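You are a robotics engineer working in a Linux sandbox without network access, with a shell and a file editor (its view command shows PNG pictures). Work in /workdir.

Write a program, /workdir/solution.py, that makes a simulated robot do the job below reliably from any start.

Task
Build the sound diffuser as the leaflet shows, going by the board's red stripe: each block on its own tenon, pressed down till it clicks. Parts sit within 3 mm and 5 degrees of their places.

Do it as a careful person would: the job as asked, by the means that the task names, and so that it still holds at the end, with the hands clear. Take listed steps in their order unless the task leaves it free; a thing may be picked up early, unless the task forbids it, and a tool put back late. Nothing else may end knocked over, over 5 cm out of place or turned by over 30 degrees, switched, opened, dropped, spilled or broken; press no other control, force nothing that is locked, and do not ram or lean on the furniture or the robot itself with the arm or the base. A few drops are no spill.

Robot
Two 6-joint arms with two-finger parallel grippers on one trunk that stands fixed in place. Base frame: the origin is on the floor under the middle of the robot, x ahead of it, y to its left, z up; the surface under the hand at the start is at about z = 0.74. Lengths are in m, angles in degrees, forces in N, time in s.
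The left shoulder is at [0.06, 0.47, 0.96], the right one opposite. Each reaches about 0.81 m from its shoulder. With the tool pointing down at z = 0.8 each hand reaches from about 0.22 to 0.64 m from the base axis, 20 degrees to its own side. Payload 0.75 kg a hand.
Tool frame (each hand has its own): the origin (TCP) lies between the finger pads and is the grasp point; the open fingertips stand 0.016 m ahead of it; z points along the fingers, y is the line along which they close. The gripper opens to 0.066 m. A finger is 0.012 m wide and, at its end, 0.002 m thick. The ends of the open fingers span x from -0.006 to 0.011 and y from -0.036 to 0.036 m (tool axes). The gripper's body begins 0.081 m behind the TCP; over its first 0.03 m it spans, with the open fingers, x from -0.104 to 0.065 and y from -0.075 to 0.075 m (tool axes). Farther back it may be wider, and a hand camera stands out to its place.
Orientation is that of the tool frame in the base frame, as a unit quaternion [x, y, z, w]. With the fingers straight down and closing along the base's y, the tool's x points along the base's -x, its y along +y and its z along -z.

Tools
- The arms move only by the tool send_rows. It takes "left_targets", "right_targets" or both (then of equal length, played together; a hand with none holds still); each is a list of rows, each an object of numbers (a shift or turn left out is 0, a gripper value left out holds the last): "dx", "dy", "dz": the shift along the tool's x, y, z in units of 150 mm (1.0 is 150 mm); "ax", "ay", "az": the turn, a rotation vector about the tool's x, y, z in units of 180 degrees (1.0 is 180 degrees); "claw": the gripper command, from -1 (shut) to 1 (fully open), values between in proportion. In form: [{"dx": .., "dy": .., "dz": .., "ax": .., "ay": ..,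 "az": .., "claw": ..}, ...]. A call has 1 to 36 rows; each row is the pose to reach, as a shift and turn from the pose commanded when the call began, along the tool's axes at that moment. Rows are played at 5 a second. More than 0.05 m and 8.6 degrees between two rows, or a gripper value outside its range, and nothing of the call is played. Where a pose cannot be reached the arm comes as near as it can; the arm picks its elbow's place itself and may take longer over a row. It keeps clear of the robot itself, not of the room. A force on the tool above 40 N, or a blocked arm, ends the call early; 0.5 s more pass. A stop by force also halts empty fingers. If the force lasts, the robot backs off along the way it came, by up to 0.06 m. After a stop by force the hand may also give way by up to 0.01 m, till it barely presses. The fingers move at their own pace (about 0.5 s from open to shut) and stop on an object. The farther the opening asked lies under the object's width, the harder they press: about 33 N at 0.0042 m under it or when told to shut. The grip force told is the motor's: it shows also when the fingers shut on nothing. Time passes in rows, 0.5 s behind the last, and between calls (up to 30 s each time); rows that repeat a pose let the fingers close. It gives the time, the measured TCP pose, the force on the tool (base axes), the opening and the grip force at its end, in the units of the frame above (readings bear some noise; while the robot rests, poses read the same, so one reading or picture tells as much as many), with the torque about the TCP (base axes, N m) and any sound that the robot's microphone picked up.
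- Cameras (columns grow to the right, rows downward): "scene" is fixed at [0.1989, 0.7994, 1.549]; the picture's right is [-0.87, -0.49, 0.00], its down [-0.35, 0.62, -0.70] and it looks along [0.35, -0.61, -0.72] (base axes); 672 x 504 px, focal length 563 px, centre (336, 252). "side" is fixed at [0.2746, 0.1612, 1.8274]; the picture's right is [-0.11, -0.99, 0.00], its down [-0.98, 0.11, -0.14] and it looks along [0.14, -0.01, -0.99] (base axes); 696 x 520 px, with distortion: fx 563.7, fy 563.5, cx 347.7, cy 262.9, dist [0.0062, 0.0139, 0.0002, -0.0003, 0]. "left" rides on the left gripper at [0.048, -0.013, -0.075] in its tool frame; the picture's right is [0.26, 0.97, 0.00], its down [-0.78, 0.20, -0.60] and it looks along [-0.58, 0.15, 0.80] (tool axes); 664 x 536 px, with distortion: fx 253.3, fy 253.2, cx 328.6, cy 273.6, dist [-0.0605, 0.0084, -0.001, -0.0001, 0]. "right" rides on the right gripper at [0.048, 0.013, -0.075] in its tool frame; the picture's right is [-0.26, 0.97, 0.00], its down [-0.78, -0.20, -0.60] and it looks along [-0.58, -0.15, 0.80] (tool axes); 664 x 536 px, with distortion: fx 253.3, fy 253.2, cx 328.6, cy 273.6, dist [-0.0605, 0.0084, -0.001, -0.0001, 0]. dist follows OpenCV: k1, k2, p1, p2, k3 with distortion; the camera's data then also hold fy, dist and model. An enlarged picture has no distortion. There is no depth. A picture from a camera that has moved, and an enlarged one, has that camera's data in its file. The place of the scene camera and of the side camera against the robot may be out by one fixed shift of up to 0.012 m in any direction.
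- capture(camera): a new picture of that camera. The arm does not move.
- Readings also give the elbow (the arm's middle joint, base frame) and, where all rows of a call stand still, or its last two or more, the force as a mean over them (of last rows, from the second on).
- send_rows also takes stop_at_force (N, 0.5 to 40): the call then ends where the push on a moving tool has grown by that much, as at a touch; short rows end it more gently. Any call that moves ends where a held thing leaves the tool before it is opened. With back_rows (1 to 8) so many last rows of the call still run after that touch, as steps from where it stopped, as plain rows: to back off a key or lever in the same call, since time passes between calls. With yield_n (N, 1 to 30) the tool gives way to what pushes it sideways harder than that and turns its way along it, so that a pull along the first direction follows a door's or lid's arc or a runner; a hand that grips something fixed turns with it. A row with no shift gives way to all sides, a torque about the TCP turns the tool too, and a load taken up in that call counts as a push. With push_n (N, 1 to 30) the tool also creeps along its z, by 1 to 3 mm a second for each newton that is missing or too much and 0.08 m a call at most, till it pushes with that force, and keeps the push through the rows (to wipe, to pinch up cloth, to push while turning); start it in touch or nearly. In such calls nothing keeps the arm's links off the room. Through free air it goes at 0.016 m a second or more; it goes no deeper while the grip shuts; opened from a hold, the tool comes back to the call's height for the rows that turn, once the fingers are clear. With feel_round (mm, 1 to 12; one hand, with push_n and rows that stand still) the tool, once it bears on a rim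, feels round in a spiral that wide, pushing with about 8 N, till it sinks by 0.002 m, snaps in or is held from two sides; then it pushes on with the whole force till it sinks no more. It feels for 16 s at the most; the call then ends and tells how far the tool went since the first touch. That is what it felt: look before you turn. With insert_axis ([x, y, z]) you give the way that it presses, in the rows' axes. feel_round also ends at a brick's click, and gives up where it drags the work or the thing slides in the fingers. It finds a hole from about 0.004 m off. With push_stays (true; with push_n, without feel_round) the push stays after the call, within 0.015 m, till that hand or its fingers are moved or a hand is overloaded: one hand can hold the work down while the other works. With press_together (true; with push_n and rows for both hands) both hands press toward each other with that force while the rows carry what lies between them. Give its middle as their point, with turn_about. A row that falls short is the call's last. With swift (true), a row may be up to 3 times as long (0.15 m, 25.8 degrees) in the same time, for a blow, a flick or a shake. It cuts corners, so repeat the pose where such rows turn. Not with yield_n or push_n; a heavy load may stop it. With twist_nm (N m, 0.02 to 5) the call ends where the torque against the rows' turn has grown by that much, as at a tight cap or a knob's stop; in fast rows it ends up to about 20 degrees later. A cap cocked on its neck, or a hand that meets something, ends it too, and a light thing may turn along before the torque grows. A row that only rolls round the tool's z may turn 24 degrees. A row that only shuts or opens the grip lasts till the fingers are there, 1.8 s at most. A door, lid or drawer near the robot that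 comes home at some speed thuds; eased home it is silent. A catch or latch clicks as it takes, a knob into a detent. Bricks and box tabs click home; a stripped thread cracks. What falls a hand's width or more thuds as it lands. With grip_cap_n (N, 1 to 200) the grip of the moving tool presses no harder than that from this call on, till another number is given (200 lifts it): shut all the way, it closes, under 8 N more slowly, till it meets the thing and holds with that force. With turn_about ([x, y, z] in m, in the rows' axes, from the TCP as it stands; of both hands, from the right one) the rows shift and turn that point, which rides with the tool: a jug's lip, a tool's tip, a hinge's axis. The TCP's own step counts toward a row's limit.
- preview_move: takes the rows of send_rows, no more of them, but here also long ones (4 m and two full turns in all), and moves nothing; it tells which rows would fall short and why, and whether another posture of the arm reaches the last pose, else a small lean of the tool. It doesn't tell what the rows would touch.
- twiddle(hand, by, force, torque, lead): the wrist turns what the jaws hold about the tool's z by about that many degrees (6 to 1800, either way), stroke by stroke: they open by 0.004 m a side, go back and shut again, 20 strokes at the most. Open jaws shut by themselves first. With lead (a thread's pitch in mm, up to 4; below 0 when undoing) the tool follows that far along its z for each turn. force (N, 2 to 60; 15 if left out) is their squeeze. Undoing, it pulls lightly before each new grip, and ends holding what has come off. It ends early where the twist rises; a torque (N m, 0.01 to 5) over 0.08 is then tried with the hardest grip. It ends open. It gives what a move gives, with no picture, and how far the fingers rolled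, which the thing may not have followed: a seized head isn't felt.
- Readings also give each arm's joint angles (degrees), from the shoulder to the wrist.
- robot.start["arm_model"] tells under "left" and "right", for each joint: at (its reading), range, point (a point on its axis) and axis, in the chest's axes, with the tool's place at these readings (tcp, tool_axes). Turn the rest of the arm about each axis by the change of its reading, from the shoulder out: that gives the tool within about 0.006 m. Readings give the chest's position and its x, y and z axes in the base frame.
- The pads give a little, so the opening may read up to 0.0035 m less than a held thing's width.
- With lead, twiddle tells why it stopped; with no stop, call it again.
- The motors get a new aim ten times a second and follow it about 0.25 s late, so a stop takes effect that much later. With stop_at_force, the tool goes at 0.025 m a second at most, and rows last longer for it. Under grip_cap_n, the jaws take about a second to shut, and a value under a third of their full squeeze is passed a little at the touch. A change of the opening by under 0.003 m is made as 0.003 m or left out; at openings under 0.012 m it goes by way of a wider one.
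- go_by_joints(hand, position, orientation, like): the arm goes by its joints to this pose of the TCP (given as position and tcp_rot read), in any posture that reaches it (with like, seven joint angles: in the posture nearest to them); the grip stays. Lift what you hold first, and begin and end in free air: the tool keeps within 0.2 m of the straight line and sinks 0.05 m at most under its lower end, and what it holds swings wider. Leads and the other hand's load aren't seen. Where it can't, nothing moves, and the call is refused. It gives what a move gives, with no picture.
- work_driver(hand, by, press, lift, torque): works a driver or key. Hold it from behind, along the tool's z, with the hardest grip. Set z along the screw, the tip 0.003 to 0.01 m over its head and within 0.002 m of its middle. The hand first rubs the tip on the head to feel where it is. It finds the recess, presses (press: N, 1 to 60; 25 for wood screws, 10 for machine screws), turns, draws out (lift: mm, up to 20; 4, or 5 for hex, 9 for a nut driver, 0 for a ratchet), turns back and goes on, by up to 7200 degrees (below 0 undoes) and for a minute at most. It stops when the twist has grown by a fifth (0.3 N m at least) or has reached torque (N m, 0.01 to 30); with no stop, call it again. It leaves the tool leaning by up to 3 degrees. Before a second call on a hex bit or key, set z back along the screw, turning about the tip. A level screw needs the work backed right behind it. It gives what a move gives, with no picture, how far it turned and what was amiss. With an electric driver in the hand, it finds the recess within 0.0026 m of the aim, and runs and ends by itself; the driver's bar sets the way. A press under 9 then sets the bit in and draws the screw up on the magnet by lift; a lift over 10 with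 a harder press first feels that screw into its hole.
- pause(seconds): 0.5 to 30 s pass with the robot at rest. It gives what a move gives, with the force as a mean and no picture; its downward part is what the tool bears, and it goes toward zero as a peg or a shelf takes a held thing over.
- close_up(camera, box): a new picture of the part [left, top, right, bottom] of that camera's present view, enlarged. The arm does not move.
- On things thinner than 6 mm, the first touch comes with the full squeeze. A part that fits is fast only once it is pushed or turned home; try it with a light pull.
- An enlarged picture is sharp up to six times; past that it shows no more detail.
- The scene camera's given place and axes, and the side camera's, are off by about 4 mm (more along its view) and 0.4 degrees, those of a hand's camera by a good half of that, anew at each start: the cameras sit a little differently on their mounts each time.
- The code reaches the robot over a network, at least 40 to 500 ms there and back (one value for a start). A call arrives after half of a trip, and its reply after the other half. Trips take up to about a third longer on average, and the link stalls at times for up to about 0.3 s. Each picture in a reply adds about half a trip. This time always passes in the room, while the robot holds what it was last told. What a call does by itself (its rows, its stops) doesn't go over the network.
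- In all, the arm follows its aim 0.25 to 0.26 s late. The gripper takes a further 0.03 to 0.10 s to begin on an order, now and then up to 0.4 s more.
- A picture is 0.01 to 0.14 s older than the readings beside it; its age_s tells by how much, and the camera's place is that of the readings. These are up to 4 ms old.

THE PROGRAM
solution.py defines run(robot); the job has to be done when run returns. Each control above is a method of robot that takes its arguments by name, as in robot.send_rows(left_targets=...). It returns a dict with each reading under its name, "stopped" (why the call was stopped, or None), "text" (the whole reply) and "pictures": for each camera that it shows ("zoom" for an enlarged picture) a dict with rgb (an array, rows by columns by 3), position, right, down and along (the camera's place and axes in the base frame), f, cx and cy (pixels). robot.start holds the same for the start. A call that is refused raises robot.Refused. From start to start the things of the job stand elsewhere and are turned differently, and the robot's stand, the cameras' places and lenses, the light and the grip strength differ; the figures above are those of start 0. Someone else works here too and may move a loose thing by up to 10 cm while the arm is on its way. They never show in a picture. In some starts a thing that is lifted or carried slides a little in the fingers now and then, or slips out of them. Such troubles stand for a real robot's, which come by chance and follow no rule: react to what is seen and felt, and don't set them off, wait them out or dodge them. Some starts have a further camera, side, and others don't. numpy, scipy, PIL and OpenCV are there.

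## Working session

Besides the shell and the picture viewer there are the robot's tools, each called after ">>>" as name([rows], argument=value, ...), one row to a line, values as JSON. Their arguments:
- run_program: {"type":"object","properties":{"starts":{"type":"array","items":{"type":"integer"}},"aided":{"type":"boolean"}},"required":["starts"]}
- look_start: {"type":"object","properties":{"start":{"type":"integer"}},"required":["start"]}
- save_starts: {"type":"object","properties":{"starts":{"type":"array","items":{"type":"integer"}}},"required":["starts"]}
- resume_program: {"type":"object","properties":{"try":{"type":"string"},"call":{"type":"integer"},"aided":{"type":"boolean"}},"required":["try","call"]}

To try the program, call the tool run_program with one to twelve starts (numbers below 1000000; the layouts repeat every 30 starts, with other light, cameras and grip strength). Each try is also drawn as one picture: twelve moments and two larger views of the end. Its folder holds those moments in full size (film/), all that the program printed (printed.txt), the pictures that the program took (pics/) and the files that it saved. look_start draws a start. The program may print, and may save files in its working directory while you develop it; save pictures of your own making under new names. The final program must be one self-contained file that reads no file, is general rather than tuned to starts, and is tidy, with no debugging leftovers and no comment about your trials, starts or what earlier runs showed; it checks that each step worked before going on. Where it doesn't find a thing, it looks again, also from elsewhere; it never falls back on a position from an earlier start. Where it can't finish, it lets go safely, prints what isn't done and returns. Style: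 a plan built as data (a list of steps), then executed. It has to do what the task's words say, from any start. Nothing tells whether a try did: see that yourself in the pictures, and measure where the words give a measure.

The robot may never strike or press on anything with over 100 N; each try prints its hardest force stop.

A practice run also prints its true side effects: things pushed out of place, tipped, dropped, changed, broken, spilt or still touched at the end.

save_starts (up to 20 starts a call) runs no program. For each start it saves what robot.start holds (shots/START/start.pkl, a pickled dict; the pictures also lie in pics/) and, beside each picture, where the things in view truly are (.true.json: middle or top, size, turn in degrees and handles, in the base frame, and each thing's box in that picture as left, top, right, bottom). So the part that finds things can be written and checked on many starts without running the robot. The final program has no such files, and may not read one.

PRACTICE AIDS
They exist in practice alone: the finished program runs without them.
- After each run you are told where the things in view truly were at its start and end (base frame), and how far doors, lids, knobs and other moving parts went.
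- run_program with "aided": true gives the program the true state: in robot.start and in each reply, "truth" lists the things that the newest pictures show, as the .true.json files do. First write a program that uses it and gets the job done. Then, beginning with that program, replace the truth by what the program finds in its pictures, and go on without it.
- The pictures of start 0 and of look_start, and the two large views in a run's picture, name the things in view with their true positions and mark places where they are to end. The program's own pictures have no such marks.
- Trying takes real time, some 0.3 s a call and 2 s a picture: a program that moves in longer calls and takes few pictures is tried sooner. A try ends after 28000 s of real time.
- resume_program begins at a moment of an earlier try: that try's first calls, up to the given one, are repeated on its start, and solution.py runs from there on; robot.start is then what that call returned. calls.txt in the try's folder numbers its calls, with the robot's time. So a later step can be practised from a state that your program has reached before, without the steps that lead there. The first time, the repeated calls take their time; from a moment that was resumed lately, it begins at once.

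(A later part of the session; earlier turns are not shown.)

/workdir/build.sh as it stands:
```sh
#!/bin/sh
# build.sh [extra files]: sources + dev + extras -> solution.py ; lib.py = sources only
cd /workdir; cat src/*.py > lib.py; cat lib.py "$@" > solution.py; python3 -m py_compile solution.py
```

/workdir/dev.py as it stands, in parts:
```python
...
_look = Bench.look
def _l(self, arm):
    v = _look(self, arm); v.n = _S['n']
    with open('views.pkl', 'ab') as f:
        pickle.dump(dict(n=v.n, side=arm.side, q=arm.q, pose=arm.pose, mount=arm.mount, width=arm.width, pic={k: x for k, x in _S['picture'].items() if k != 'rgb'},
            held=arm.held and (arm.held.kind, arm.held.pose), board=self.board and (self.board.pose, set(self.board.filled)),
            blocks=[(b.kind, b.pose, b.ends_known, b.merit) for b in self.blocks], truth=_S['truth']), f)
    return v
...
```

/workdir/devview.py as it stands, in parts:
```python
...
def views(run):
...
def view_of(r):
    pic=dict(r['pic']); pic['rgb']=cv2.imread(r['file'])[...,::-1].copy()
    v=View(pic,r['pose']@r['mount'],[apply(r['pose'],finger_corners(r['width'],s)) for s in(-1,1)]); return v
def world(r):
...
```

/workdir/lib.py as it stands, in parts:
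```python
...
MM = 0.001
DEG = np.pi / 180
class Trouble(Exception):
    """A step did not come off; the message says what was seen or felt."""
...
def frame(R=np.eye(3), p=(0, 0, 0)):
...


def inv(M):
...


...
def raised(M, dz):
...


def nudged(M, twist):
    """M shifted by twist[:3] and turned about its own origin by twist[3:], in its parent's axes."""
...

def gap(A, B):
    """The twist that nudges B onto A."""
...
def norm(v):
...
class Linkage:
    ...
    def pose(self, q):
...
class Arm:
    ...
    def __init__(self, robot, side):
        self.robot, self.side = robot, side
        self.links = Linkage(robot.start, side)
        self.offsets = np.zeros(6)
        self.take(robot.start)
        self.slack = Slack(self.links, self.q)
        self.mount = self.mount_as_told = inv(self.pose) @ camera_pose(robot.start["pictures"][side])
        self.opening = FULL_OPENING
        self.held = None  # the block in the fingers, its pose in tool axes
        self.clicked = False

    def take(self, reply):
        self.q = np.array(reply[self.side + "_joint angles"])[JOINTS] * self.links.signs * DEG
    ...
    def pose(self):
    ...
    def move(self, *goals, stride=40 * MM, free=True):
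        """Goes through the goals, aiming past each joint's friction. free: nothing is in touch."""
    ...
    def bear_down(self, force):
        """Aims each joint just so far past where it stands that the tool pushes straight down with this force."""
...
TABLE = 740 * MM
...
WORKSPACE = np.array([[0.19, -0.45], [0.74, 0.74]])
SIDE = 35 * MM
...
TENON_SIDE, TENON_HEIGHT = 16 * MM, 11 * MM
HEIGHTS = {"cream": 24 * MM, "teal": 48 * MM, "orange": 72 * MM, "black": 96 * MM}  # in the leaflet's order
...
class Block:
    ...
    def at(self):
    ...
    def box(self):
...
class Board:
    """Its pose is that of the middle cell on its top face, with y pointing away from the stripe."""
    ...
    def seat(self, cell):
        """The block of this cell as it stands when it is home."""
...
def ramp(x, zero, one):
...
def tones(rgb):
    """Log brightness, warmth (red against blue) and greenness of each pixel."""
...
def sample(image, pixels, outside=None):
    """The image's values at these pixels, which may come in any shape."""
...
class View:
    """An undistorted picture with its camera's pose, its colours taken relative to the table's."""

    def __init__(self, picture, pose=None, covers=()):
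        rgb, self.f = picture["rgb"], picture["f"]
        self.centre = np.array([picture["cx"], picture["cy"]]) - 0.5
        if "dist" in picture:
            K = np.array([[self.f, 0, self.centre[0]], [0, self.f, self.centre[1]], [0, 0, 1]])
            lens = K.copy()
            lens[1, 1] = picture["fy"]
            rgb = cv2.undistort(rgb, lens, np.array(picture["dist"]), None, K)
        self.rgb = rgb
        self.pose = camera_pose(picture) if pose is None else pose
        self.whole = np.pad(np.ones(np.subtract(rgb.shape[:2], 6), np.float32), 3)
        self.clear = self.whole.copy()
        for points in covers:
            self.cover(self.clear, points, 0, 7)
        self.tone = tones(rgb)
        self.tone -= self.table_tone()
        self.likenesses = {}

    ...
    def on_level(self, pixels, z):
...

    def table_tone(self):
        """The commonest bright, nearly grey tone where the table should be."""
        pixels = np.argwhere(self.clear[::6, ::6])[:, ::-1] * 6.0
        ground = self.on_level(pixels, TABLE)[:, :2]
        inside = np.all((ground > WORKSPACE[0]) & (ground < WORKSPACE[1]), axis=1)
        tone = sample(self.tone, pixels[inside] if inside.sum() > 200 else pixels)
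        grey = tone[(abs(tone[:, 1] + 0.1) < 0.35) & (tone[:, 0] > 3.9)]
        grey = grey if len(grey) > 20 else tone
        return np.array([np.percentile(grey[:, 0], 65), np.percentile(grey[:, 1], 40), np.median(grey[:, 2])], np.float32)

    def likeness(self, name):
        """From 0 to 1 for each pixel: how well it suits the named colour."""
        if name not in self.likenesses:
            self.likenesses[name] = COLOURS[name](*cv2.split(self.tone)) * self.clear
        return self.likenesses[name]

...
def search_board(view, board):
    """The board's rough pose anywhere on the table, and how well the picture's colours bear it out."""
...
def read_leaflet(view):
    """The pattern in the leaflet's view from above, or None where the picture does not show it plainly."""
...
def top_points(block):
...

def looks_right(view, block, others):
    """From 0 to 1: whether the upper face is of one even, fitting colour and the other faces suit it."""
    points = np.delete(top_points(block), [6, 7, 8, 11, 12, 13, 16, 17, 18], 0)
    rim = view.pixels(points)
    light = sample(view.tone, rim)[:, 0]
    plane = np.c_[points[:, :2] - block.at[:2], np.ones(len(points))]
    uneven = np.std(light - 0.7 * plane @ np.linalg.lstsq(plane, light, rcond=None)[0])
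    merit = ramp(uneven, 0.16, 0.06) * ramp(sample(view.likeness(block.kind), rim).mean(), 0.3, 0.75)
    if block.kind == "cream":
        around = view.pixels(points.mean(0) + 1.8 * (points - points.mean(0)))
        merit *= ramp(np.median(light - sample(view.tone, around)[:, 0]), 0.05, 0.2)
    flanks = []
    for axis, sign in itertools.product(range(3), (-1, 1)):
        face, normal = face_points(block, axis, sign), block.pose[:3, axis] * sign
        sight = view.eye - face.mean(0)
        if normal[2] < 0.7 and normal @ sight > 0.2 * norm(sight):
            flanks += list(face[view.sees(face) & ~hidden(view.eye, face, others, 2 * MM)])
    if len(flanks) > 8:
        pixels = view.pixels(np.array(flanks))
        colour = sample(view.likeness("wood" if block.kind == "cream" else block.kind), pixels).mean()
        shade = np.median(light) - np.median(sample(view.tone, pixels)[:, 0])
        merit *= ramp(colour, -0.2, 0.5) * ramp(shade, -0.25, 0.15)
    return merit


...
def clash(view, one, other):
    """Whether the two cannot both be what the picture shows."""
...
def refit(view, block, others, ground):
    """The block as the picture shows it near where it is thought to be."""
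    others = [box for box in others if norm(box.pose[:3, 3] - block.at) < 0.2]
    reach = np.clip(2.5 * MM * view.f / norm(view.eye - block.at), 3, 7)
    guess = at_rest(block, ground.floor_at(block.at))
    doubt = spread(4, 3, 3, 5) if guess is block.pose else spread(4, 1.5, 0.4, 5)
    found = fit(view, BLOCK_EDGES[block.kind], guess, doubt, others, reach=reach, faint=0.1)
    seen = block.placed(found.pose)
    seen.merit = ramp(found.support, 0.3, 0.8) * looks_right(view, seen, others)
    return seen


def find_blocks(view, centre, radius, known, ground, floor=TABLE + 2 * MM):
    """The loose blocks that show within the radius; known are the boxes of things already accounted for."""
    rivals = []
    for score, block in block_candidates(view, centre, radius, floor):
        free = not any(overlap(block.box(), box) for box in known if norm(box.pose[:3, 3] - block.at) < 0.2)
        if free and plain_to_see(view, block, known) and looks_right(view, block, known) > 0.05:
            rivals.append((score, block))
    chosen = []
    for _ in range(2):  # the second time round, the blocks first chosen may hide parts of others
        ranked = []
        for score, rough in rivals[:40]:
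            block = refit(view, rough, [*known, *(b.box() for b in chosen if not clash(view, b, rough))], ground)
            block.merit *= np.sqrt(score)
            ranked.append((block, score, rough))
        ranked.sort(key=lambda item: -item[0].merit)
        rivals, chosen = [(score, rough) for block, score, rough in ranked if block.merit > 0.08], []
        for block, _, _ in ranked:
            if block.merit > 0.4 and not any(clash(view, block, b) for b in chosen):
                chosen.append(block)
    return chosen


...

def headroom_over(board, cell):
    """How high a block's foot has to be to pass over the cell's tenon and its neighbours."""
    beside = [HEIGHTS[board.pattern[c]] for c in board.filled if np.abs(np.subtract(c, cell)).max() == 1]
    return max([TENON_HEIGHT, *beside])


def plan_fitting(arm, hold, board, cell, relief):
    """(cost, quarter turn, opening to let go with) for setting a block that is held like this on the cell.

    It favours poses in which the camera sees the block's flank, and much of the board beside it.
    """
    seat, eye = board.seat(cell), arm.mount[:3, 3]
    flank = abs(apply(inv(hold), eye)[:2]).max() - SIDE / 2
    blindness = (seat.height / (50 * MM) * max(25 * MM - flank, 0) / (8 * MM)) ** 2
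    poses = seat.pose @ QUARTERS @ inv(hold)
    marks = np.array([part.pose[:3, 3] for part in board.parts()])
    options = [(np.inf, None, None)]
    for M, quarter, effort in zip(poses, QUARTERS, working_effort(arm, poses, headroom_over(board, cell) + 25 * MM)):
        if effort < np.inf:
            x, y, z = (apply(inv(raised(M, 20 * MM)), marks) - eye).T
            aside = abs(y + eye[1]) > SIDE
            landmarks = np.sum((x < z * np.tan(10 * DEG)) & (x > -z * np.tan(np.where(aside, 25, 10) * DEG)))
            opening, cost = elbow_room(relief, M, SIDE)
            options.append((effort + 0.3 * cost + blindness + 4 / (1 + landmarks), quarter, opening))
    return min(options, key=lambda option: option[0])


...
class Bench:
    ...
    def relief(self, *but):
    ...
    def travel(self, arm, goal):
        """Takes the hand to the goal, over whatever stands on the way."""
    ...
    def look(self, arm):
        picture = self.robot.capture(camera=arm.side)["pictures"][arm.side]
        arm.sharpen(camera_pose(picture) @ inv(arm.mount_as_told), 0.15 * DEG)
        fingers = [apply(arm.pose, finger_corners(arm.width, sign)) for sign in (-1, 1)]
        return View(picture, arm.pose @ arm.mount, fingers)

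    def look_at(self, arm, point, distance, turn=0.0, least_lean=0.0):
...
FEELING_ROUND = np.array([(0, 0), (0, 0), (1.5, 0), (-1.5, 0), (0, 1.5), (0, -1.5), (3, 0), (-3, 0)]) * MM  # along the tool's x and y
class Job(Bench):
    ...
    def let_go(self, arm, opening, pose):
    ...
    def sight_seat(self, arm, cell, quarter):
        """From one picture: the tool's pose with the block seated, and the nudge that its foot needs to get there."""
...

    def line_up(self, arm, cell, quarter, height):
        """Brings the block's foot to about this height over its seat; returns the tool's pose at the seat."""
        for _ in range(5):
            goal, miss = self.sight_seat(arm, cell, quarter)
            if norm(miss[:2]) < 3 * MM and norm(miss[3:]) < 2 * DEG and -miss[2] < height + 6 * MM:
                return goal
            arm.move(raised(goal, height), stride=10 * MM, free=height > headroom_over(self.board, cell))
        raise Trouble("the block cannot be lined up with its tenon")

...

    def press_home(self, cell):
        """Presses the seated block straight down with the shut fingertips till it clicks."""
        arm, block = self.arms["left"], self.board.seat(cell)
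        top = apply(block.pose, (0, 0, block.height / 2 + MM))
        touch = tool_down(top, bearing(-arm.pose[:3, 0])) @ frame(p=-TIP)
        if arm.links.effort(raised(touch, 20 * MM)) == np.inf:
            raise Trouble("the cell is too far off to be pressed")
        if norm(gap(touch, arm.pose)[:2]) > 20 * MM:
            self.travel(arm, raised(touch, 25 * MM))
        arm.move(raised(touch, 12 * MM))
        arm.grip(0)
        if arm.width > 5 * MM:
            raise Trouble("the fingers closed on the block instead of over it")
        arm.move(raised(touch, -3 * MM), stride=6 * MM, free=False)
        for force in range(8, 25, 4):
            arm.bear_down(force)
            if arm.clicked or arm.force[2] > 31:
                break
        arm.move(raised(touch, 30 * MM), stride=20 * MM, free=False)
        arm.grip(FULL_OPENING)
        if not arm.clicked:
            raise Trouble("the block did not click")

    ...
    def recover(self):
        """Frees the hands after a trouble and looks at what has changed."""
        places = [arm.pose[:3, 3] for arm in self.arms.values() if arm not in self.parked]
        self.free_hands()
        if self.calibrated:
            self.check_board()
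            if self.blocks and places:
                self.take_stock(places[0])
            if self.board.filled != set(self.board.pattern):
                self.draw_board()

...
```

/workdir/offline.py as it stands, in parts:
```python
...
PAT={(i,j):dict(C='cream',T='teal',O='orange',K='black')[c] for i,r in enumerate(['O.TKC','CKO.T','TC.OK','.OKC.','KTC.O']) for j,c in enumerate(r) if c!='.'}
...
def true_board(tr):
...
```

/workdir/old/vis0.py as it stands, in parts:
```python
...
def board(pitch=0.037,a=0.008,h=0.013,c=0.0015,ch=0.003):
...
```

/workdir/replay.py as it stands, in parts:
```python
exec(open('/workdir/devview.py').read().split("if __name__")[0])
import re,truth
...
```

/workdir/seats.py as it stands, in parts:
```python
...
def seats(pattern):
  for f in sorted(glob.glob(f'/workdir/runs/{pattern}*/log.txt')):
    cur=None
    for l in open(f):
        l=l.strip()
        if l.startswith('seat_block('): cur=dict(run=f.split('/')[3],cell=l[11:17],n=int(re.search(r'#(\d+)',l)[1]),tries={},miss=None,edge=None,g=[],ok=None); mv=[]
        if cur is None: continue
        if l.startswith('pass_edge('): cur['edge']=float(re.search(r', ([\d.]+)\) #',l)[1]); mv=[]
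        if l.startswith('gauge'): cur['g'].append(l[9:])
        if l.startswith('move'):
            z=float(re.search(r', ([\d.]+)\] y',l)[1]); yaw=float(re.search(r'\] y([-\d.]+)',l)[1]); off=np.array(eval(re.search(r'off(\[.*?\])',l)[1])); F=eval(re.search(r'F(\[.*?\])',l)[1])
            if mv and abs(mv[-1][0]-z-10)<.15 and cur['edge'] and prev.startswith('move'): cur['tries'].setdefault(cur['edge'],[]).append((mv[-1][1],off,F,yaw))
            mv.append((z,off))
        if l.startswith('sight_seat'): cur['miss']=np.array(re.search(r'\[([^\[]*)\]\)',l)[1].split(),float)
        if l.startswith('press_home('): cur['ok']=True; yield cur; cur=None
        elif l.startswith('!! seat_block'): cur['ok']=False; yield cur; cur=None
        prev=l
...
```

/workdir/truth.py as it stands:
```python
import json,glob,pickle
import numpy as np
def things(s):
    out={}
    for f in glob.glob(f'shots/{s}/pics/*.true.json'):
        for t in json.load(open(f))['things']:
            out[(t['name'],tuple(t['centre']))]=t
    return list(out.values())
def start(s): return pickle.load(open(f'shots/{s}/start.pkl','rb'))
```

View /workdir/view/m.png

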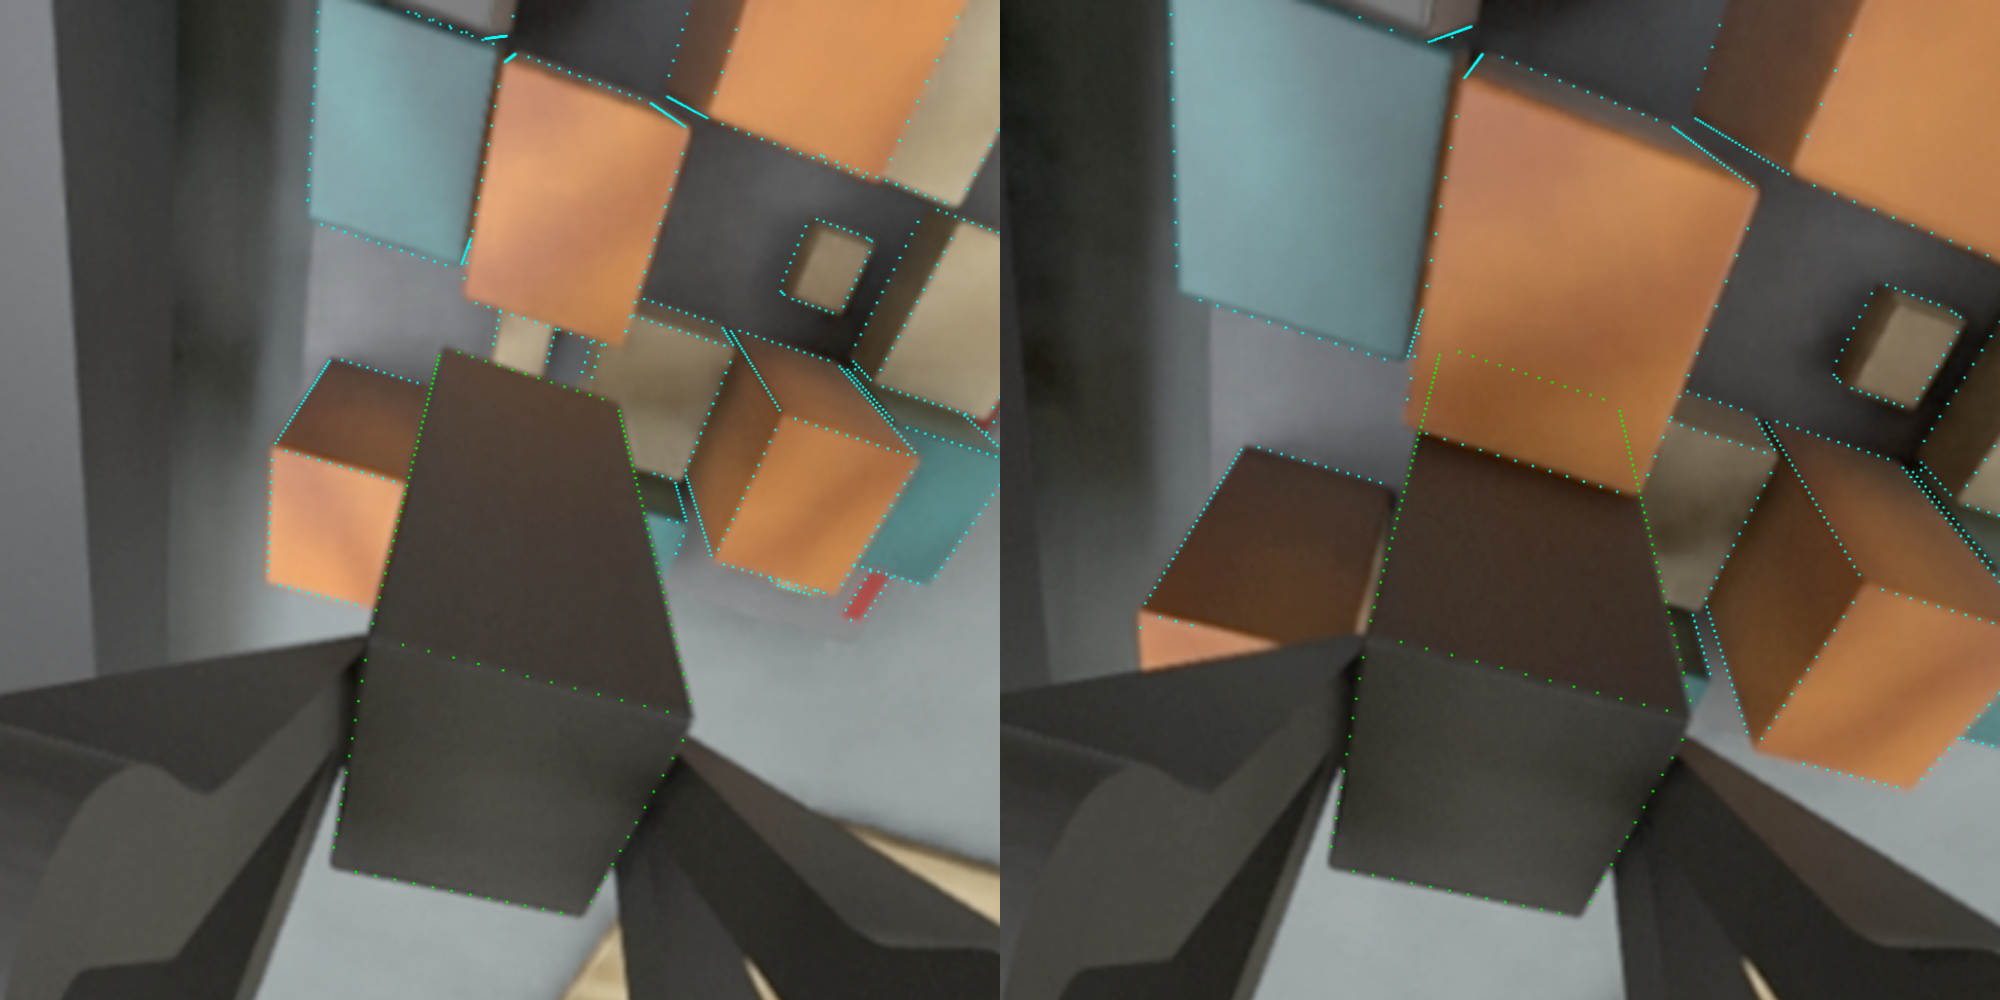

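```bash
cd /workdir && grep -B8 -A10 -m1 '!! pick the teal' runs/019_start1/log.txt | cut -c1-170; cat > t8.py <<'E'
from devview import *
for run in sys.argv[1:]:
    V=views(run)
    for side in('left','right'):
        T=[]
        for n,r in V.items():
            if r['side']==side and (side=='right' or n%3==0):
                v=view_of(r); T.append((tones(v.rgb)-v.tone)[0,0])
        print(run,side,len(T),*(np.percentile(np.array(T)[:,i],[0,5,25,50,75,95,100]) for i in range(3)),sep='\n   ')
E
python3 t8.py 019_start7 019_start0
```

```text
   move r [[311.1, -215.0, 796.3] y105.2 t165.4] off[0.5, -0.2, 0.8, 0.1, 0.0, 0.2] F[-1.0, -1.0, -10.0] w64.8 #395
   plan_move -> (<G left skew0 cost8.9>, [[270.0, -70.0, 764.0] y45.0 t0.0]) 
  pick(<teal [0.31, -0.21, 0.758] tilt90 m0.90 e1>, <G left skew0 cost8.9>) #395 t577
   move r [[311.6, -215.2, 810.9] y105.4 t165.3] off[-0.1, 0.1, 1.2, 0.1, 0.1, 0.3] F[-2.0, -1.0, -9.0] w64.8 #396
   move r [[300.0, -469.9, 1000.0] y180.0 t180.0] off[-0.6, -0.9, 0.9, -0.3, -0.1, -0.3] F[2.0, 2.0, -9.0] w64.8 #397
   move l [[306.0, -195.0, 840.8] y105.0 t135.0] off[-0.2, 1.0, 1.2, 0.0, -0.0, 0.2] F[-11.0, 24.0, 3.0] w65.6 #398
     find_blocks -> () 
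    note_blocks -> v400 cream0 teal2 orange5 black5 
   !! pick the teal block is not where it was
  !! fit_block the teal block is not where it was
 recover() #400 t587
  move l [[305.3, -194.3, 871.9] y104.9 t135.0] off[-0.9, -0.5, 3.6, -0.0, 0.2, 0.1] F[1.0, -6.0, -7.0] w65.6 #401
  check_board() #401 t589
   move l [[303.7, 195.9, 1009.8] y129.5 t180.0] off[0.8, 0.1, 0.3, 0.1, 0.2, 0.1] F[10.0, -11.0, 2.0] w65.6 #402
    follow_board -> <Fit [[300.6, 172.7, 762.1] y177.3 t0.5] sup0.81 seen1972> 
     find_blocks -> () 
    note_blocks -> v403 cream0 teal1 orange5 black5 
  take_stock([0.305, -0.194, 0.842]) #403 t592
   move l [[300.0, 470.1, 1000.0] y180.0 t180.0] off[-0.4, -2.7, 0.4, 0.1, -0.0, -0.2] F[11.0, -1.0, 3.0] w65.6 #404
019_start7
   left
   71
   [4.7  4.96 5.04 5.1  5.13 5.2  5.21]
   [-0.24  0.01  0.02  0.02  0.03  0.03  0.09]
   [0.01 0.02 0.03 0.03 0.03 0.04 0.16]
019_start7
   right
   13
   [4.9  4.98 5.07 5.12 5.16 5.18 5.2 ]
   [-0.32 -0.14 -0.01 -0.01 -0.    0.01  0.01]
   [0.02 0.02 0.02 0.03 0.03 0.08 0.16]
019_start0
   left
   56
   [4.73 4.78 4.83 4.88 4.92 4.97 5.  ]
   [-0.13 -0.12 -0.12 -0.12 -0.11 -0.09 -0.08]
   [0.01 0.02 0.02 0.02 0.03 0.03 0.03]
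019_start0
   right
   38
   [4.72 4.83 4.98 5.03 5.05 5.09 5.12]
   [-0.07 -0.07 -0.06 -0.06 -0.05 -0.03  0.03]
   [0.01 0.02 0.02 0.02 0.02 0.02 0.03]
```

```bash
cd /workdir && cat > edit.py <<'E'
class Src:
    def __init__(s,name):
        import glob; s.p=glob.glob(f'/workdir/src/{name}*')[0] if name[0].isdigit() else name; s.s=open(s.p).read()
    def __enter__(s): return s
    def __exit__(s,t,*a):
        if t is None: open(s.p,'w').write(s.s)
    def rep(s,a,b):
        assert s.s.count(a)==1,(s.s.count(a),a); s.s=s.s.replace(a,b)
    def swap(s,a,b,new):
        i=s.s.index(a); j=s.s.index(b,i) if b else len(s.s); s.s=s.s[:i]+new+s.s[j:]
E
python3 - <<'E'
from edit import Src
with Src('40') as f:
    f.rep("def __init__(self, picture, pose=None, covers=()):","def __init__(self, picture, pose=None, covers=(), earlier=()):")
    f.rep("        self.tone -= self.table_tone()\n","        self.table = self.table_tone(earlier)\n        self.tone -= self.table\n")
    f.swap("    def table_tone(self):","    def likeness(",'''    def table_tone(self, earlier):
        """The commonest bright, nearly grey tone where the table should be; earlier are this camera's past ones."""
        pixels = np.argwhere(self.clear[::6, ::6])[:, ::-1] * 6.0
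        ground = self.on_level(pixels, TABLE)[:, :2]
        inside = np.all((ground > WORKSPACE[0]) & (ground < WORKSPACE[1]), axis=1)
        tone = sample(self.tone, pixels[inside] if inside.sum() > 200 else pixels)
        usual, leeway = (np.median(earlier, axis=0), (0.6, 0.08, 0.04)) if len(earlier) > 3 else ((4.9, -0.1, 0), (1, 0.35, 0.12))
        grey = tone[np.all(abs(tone - usual) < leeway, axis=1)]
        if len(grey) < 100:
            return np.float32(usual)
        return np.float32([np.percentile(grey[:, 0], 65), np.percentile(grey[:, 1], 40), np.median(grey[:, 2])])

''')
with Src('20') as f:
    f.rep("        self.clicked = False\n","        self.clicked = False\n        self.table_tones = []  # as its camera has seen them\n")
with Src('70') as f:
    f.rep("        return View(picture, arm.pose @ arm.mount, fingers)\n","        view = View(picture, arm.pose @ arm.mount, fingers, arm.table_tones)\n        arm.table_tones.append(view.table)\n        return view\n")
with Src('55') as f:
    f.swap("def looks_right(","    flanks = []",'''def top_rim(block):
    """Points on the upper face, less those where a socket may be."""
    return np.delete(top_points(block), [6, 7, 8, 11, 12, 13, 16, 17, 18], 0)


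def colour_suits(view, block):
    """From 0 to 1: whether the upper face has the block's colour."""
    rim = top_rim(block)
    merit = ramp(sample(view.likeness(block.kind), view.pixels(rim)).mean(), 0.3, 0.75)
    if block.kind == "cream":
        light, around = (sample(view.tone, view.pixels(rim + wider * (rim - rim.mean(0))))[:, 0] for wider in (0, 0.8))
        merit *= ramp(np.median(light - around), 0.05, 0.2)
    return merit


def shading_suits(view, block, others):
    """From 0 to 1: whether the upper face is evenly lit and the other faces suit it."""
    rim = top_rim(block)
    light = sample(view.tone, view.pixels(rim))[:, 0]
    plane = np.c_[rim[:, :2] - block.at[:2], np.ones(len(rim))]
    merit = ramp(np.std(light - 0.7 * plane @ np.linalg.lstsq(plane, light, rcond=None)[0]), 0.16, 0.06)
''')
    f.rep("ramp(found.support, 0.3, 0.8) * looks_right(view, seen, others)","ramp(found.support, 0.3, 0.8) * colour_suits(view, seen)")
    f.rep("and looks_right(view, block, known) > 0.05:","and colour_suits(view, block) * shading_suits(view, block, known) > 0.05:")
    f.rep('''            block = refit(view, rough, [*known, *(b.box() for b in chosen if not clash(view, b, rough))], ground)
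            block.merit *= np.sqrt(score)
''','''            others = [*known, *(b.box() for b in chosen if not clash(view, b, rough))]
            block = refit(view, rough, others, ground)
            block.merit *= np.sqrt(score) * shading_suits(view, block, others)
''')
with Src('65') as f:
    f.swap("def headroom_over(","def plan_fitting(",'''def edges_round(board, cell):
    """The heights of all that a block's foot might land on as it comes down on the cell, the highest first."""
    around = {c: HEIGHTS[board.pattern[c]] for c in board.filled if np.abs(np.subtract(c, cell)).max() == 1}
    beside = [height for c, height in around.items() if c[0] == cell[0] or c[1] == cell[1]]
    return sorted({TENON_HEIGHT, max(around.values(), default=TENON_HEIGHT), *beside}, reverse=True)


''')
    f.rep("headroom_over(board, cell) + 25 * MM","edges_round(board, cell)[0] + 25 * MM")
with Src('80') as f:
    f.swap("    def line_up(self","    def press_home(",'''    def line_up(self, arm, cell, quarter, height, free):
        """Brings the block's foot to about this height over its seat; returns the tool's pose at the seat."""
        for _ in range(5):
            goal, miss = self.sight_seat(arm, cell, quarter)
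            if norm(miss[:2]) < 3 * MM and norm(miss[3:]) < 2 * DEG and -miss[2] < height + 11 * MM:
                return goal
            arm.move(raised(goal, height), stride=10 * MM, free=free)
        raise Trouble("the block cannot be lined up with its tenon")

    def sinks(self, arm, goal, edge):
        """Lowers the block's foot past the edge, helping it down a chamfer, and tells whether it went by."""
        arm.move(raised(goal, edge - 5 * MM), stride=3 * MM, free=False)
        heights = [np.inf, np.inf, arm.pose[2, 3] - goal[2, 3]]
        while edge - 3.5 * MM < heights[-1] < heights[-3] - 0.4 * MM:
            arm.bear_down(9)
            heights.append(arm.pose[2, 3] - goal[2, 3])
        return heights[-1] < edge - 3.5 * MM

    def pass_edge(self, arm, cell, quarter, edge, free):
        """Takes the block down past an edge of this height, feeling round for the way if it lands on it."""
        trim = np.zeros(3)
        for x, y in FEELING_ROUND:
            goal = self.line_up(arm, cell, quarter, edge + 10 * MM, free)
            target = nudged(goal, np.r_[goal[:2, :2] @ (x, y), np.zeros(4)])
            arm.move(raised(frame(p=trim) @ target, edge + 4 * MM), stride=4 * MM, free=free)
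            trim[:2] += 0.4 * gap(target, arm.pose)[:2]
            if self.sinks(arm, frame(p=trim) @ target, edge):
                return goal
            arm.move(raised(goal, edge + 12 * MM), stride=10 * MM, free=False)
        raise Trouble("the block does not go down into its place")

    def seat_block(self, cell):
        """Lowers the held block between its neighbours onto the cell's tenon and lets go."""
        arm, edges = self.arms["left"], edges_round(self.board, cell)
        _, quarter, opening = plan_fitting(arm, arm.held.pose, self.board, cell, self.relief(cell))
        if quarter is None:
            raise Trouble("the cell is out of reach with this grasp")
        self.travel(arm, raised(self.board.seat(cell).pose @ quarter @ inv(arm.held.pose), edges[0] + 22 * MM))
        arm.clicked = False
        for edge in edges:
            goal = self.pass_edge(arm, cell, quarter, edge, edge == edges[0])
        arm.move(goal, stride=3 * MM, free=False)
        _, miss = self.sight_seat(arm, cell, quarter)
        if -miss[2] > 5.5 * MM or norm(miss[:2]) > 4 * MM:
            raise Trouble("the block has not gone onto its tenon")
        self.let_go(arm, min(opening, SIDE + 16 * MM), goal @ arm.held.pose)
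        self.board.filled.add(cell)
        arm.move(raised(goal, 30 * MM), stride=12 * MM, free=False)

''')
    f.rep("if self.blocks and places:","if len(self.calibrated) == len(self.arms) and places:")
with Src('dev.py') as f:
    f.rep("v = _look(self, arm); v.n = _S['n']","v = _look(self, arm); v.n = _S['n']; _S['picture']['table'] = v.table")
with Src('devview.py') as f:
    f.rep("for s in(-1,1)]); return v","for s in(-1,1)],[pic['table']]*4 if 'table' in pic else ()); return v")
with Src('seats.py') as f:
    f.rep("abs(mv[-1][0]-z-10)<.15","abs(mv[-1][0]-z-9)<.15")
    f.rep("r', ([\\d.]+)\\) #'","r', ([\\d.]+), \\w+\\) #'")
E
./build.sh dev.py; python3 - <<'E'
from devview import *
# the leaflet and the board in the scene pictures, with the changed table tone
import truth
ok=0;sc=[]
for s in range(30):
    v=View(truth.start(s)['pictures']['scene']); ok+=read_leaflet(v)==PAT
    g,x=search_board(v,Board(None,PAT)); sc.append((x,norm(gap(g,true_board(truth.things(s)))[:2])/MM))
print(ok,np.round(sc,2).T)
E
```

```text
30 [[ 0.96  0.94  0.97  0.98  0.96  0.96  0.92  0.96  0.96  0.97  0.95  0.98  0.96  0.96  0.94  0.98  0.96  0.98  0.96  0.78  0.97  0.92  0.51  0.95  0.98  0.95  0.97  0.72  0.95  0.97]
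 [11.56  8.85 10.96  6.67 14.42  9.    7.55  9.49  5.25  9.15 17.   14.08 11.    4.58 12.52 12.2  16.95 16.99  5.79  8.41 17.73  1.59  2.12  8.83 22.06  6.89  4.15 10.2   9.6   9.99]]
```

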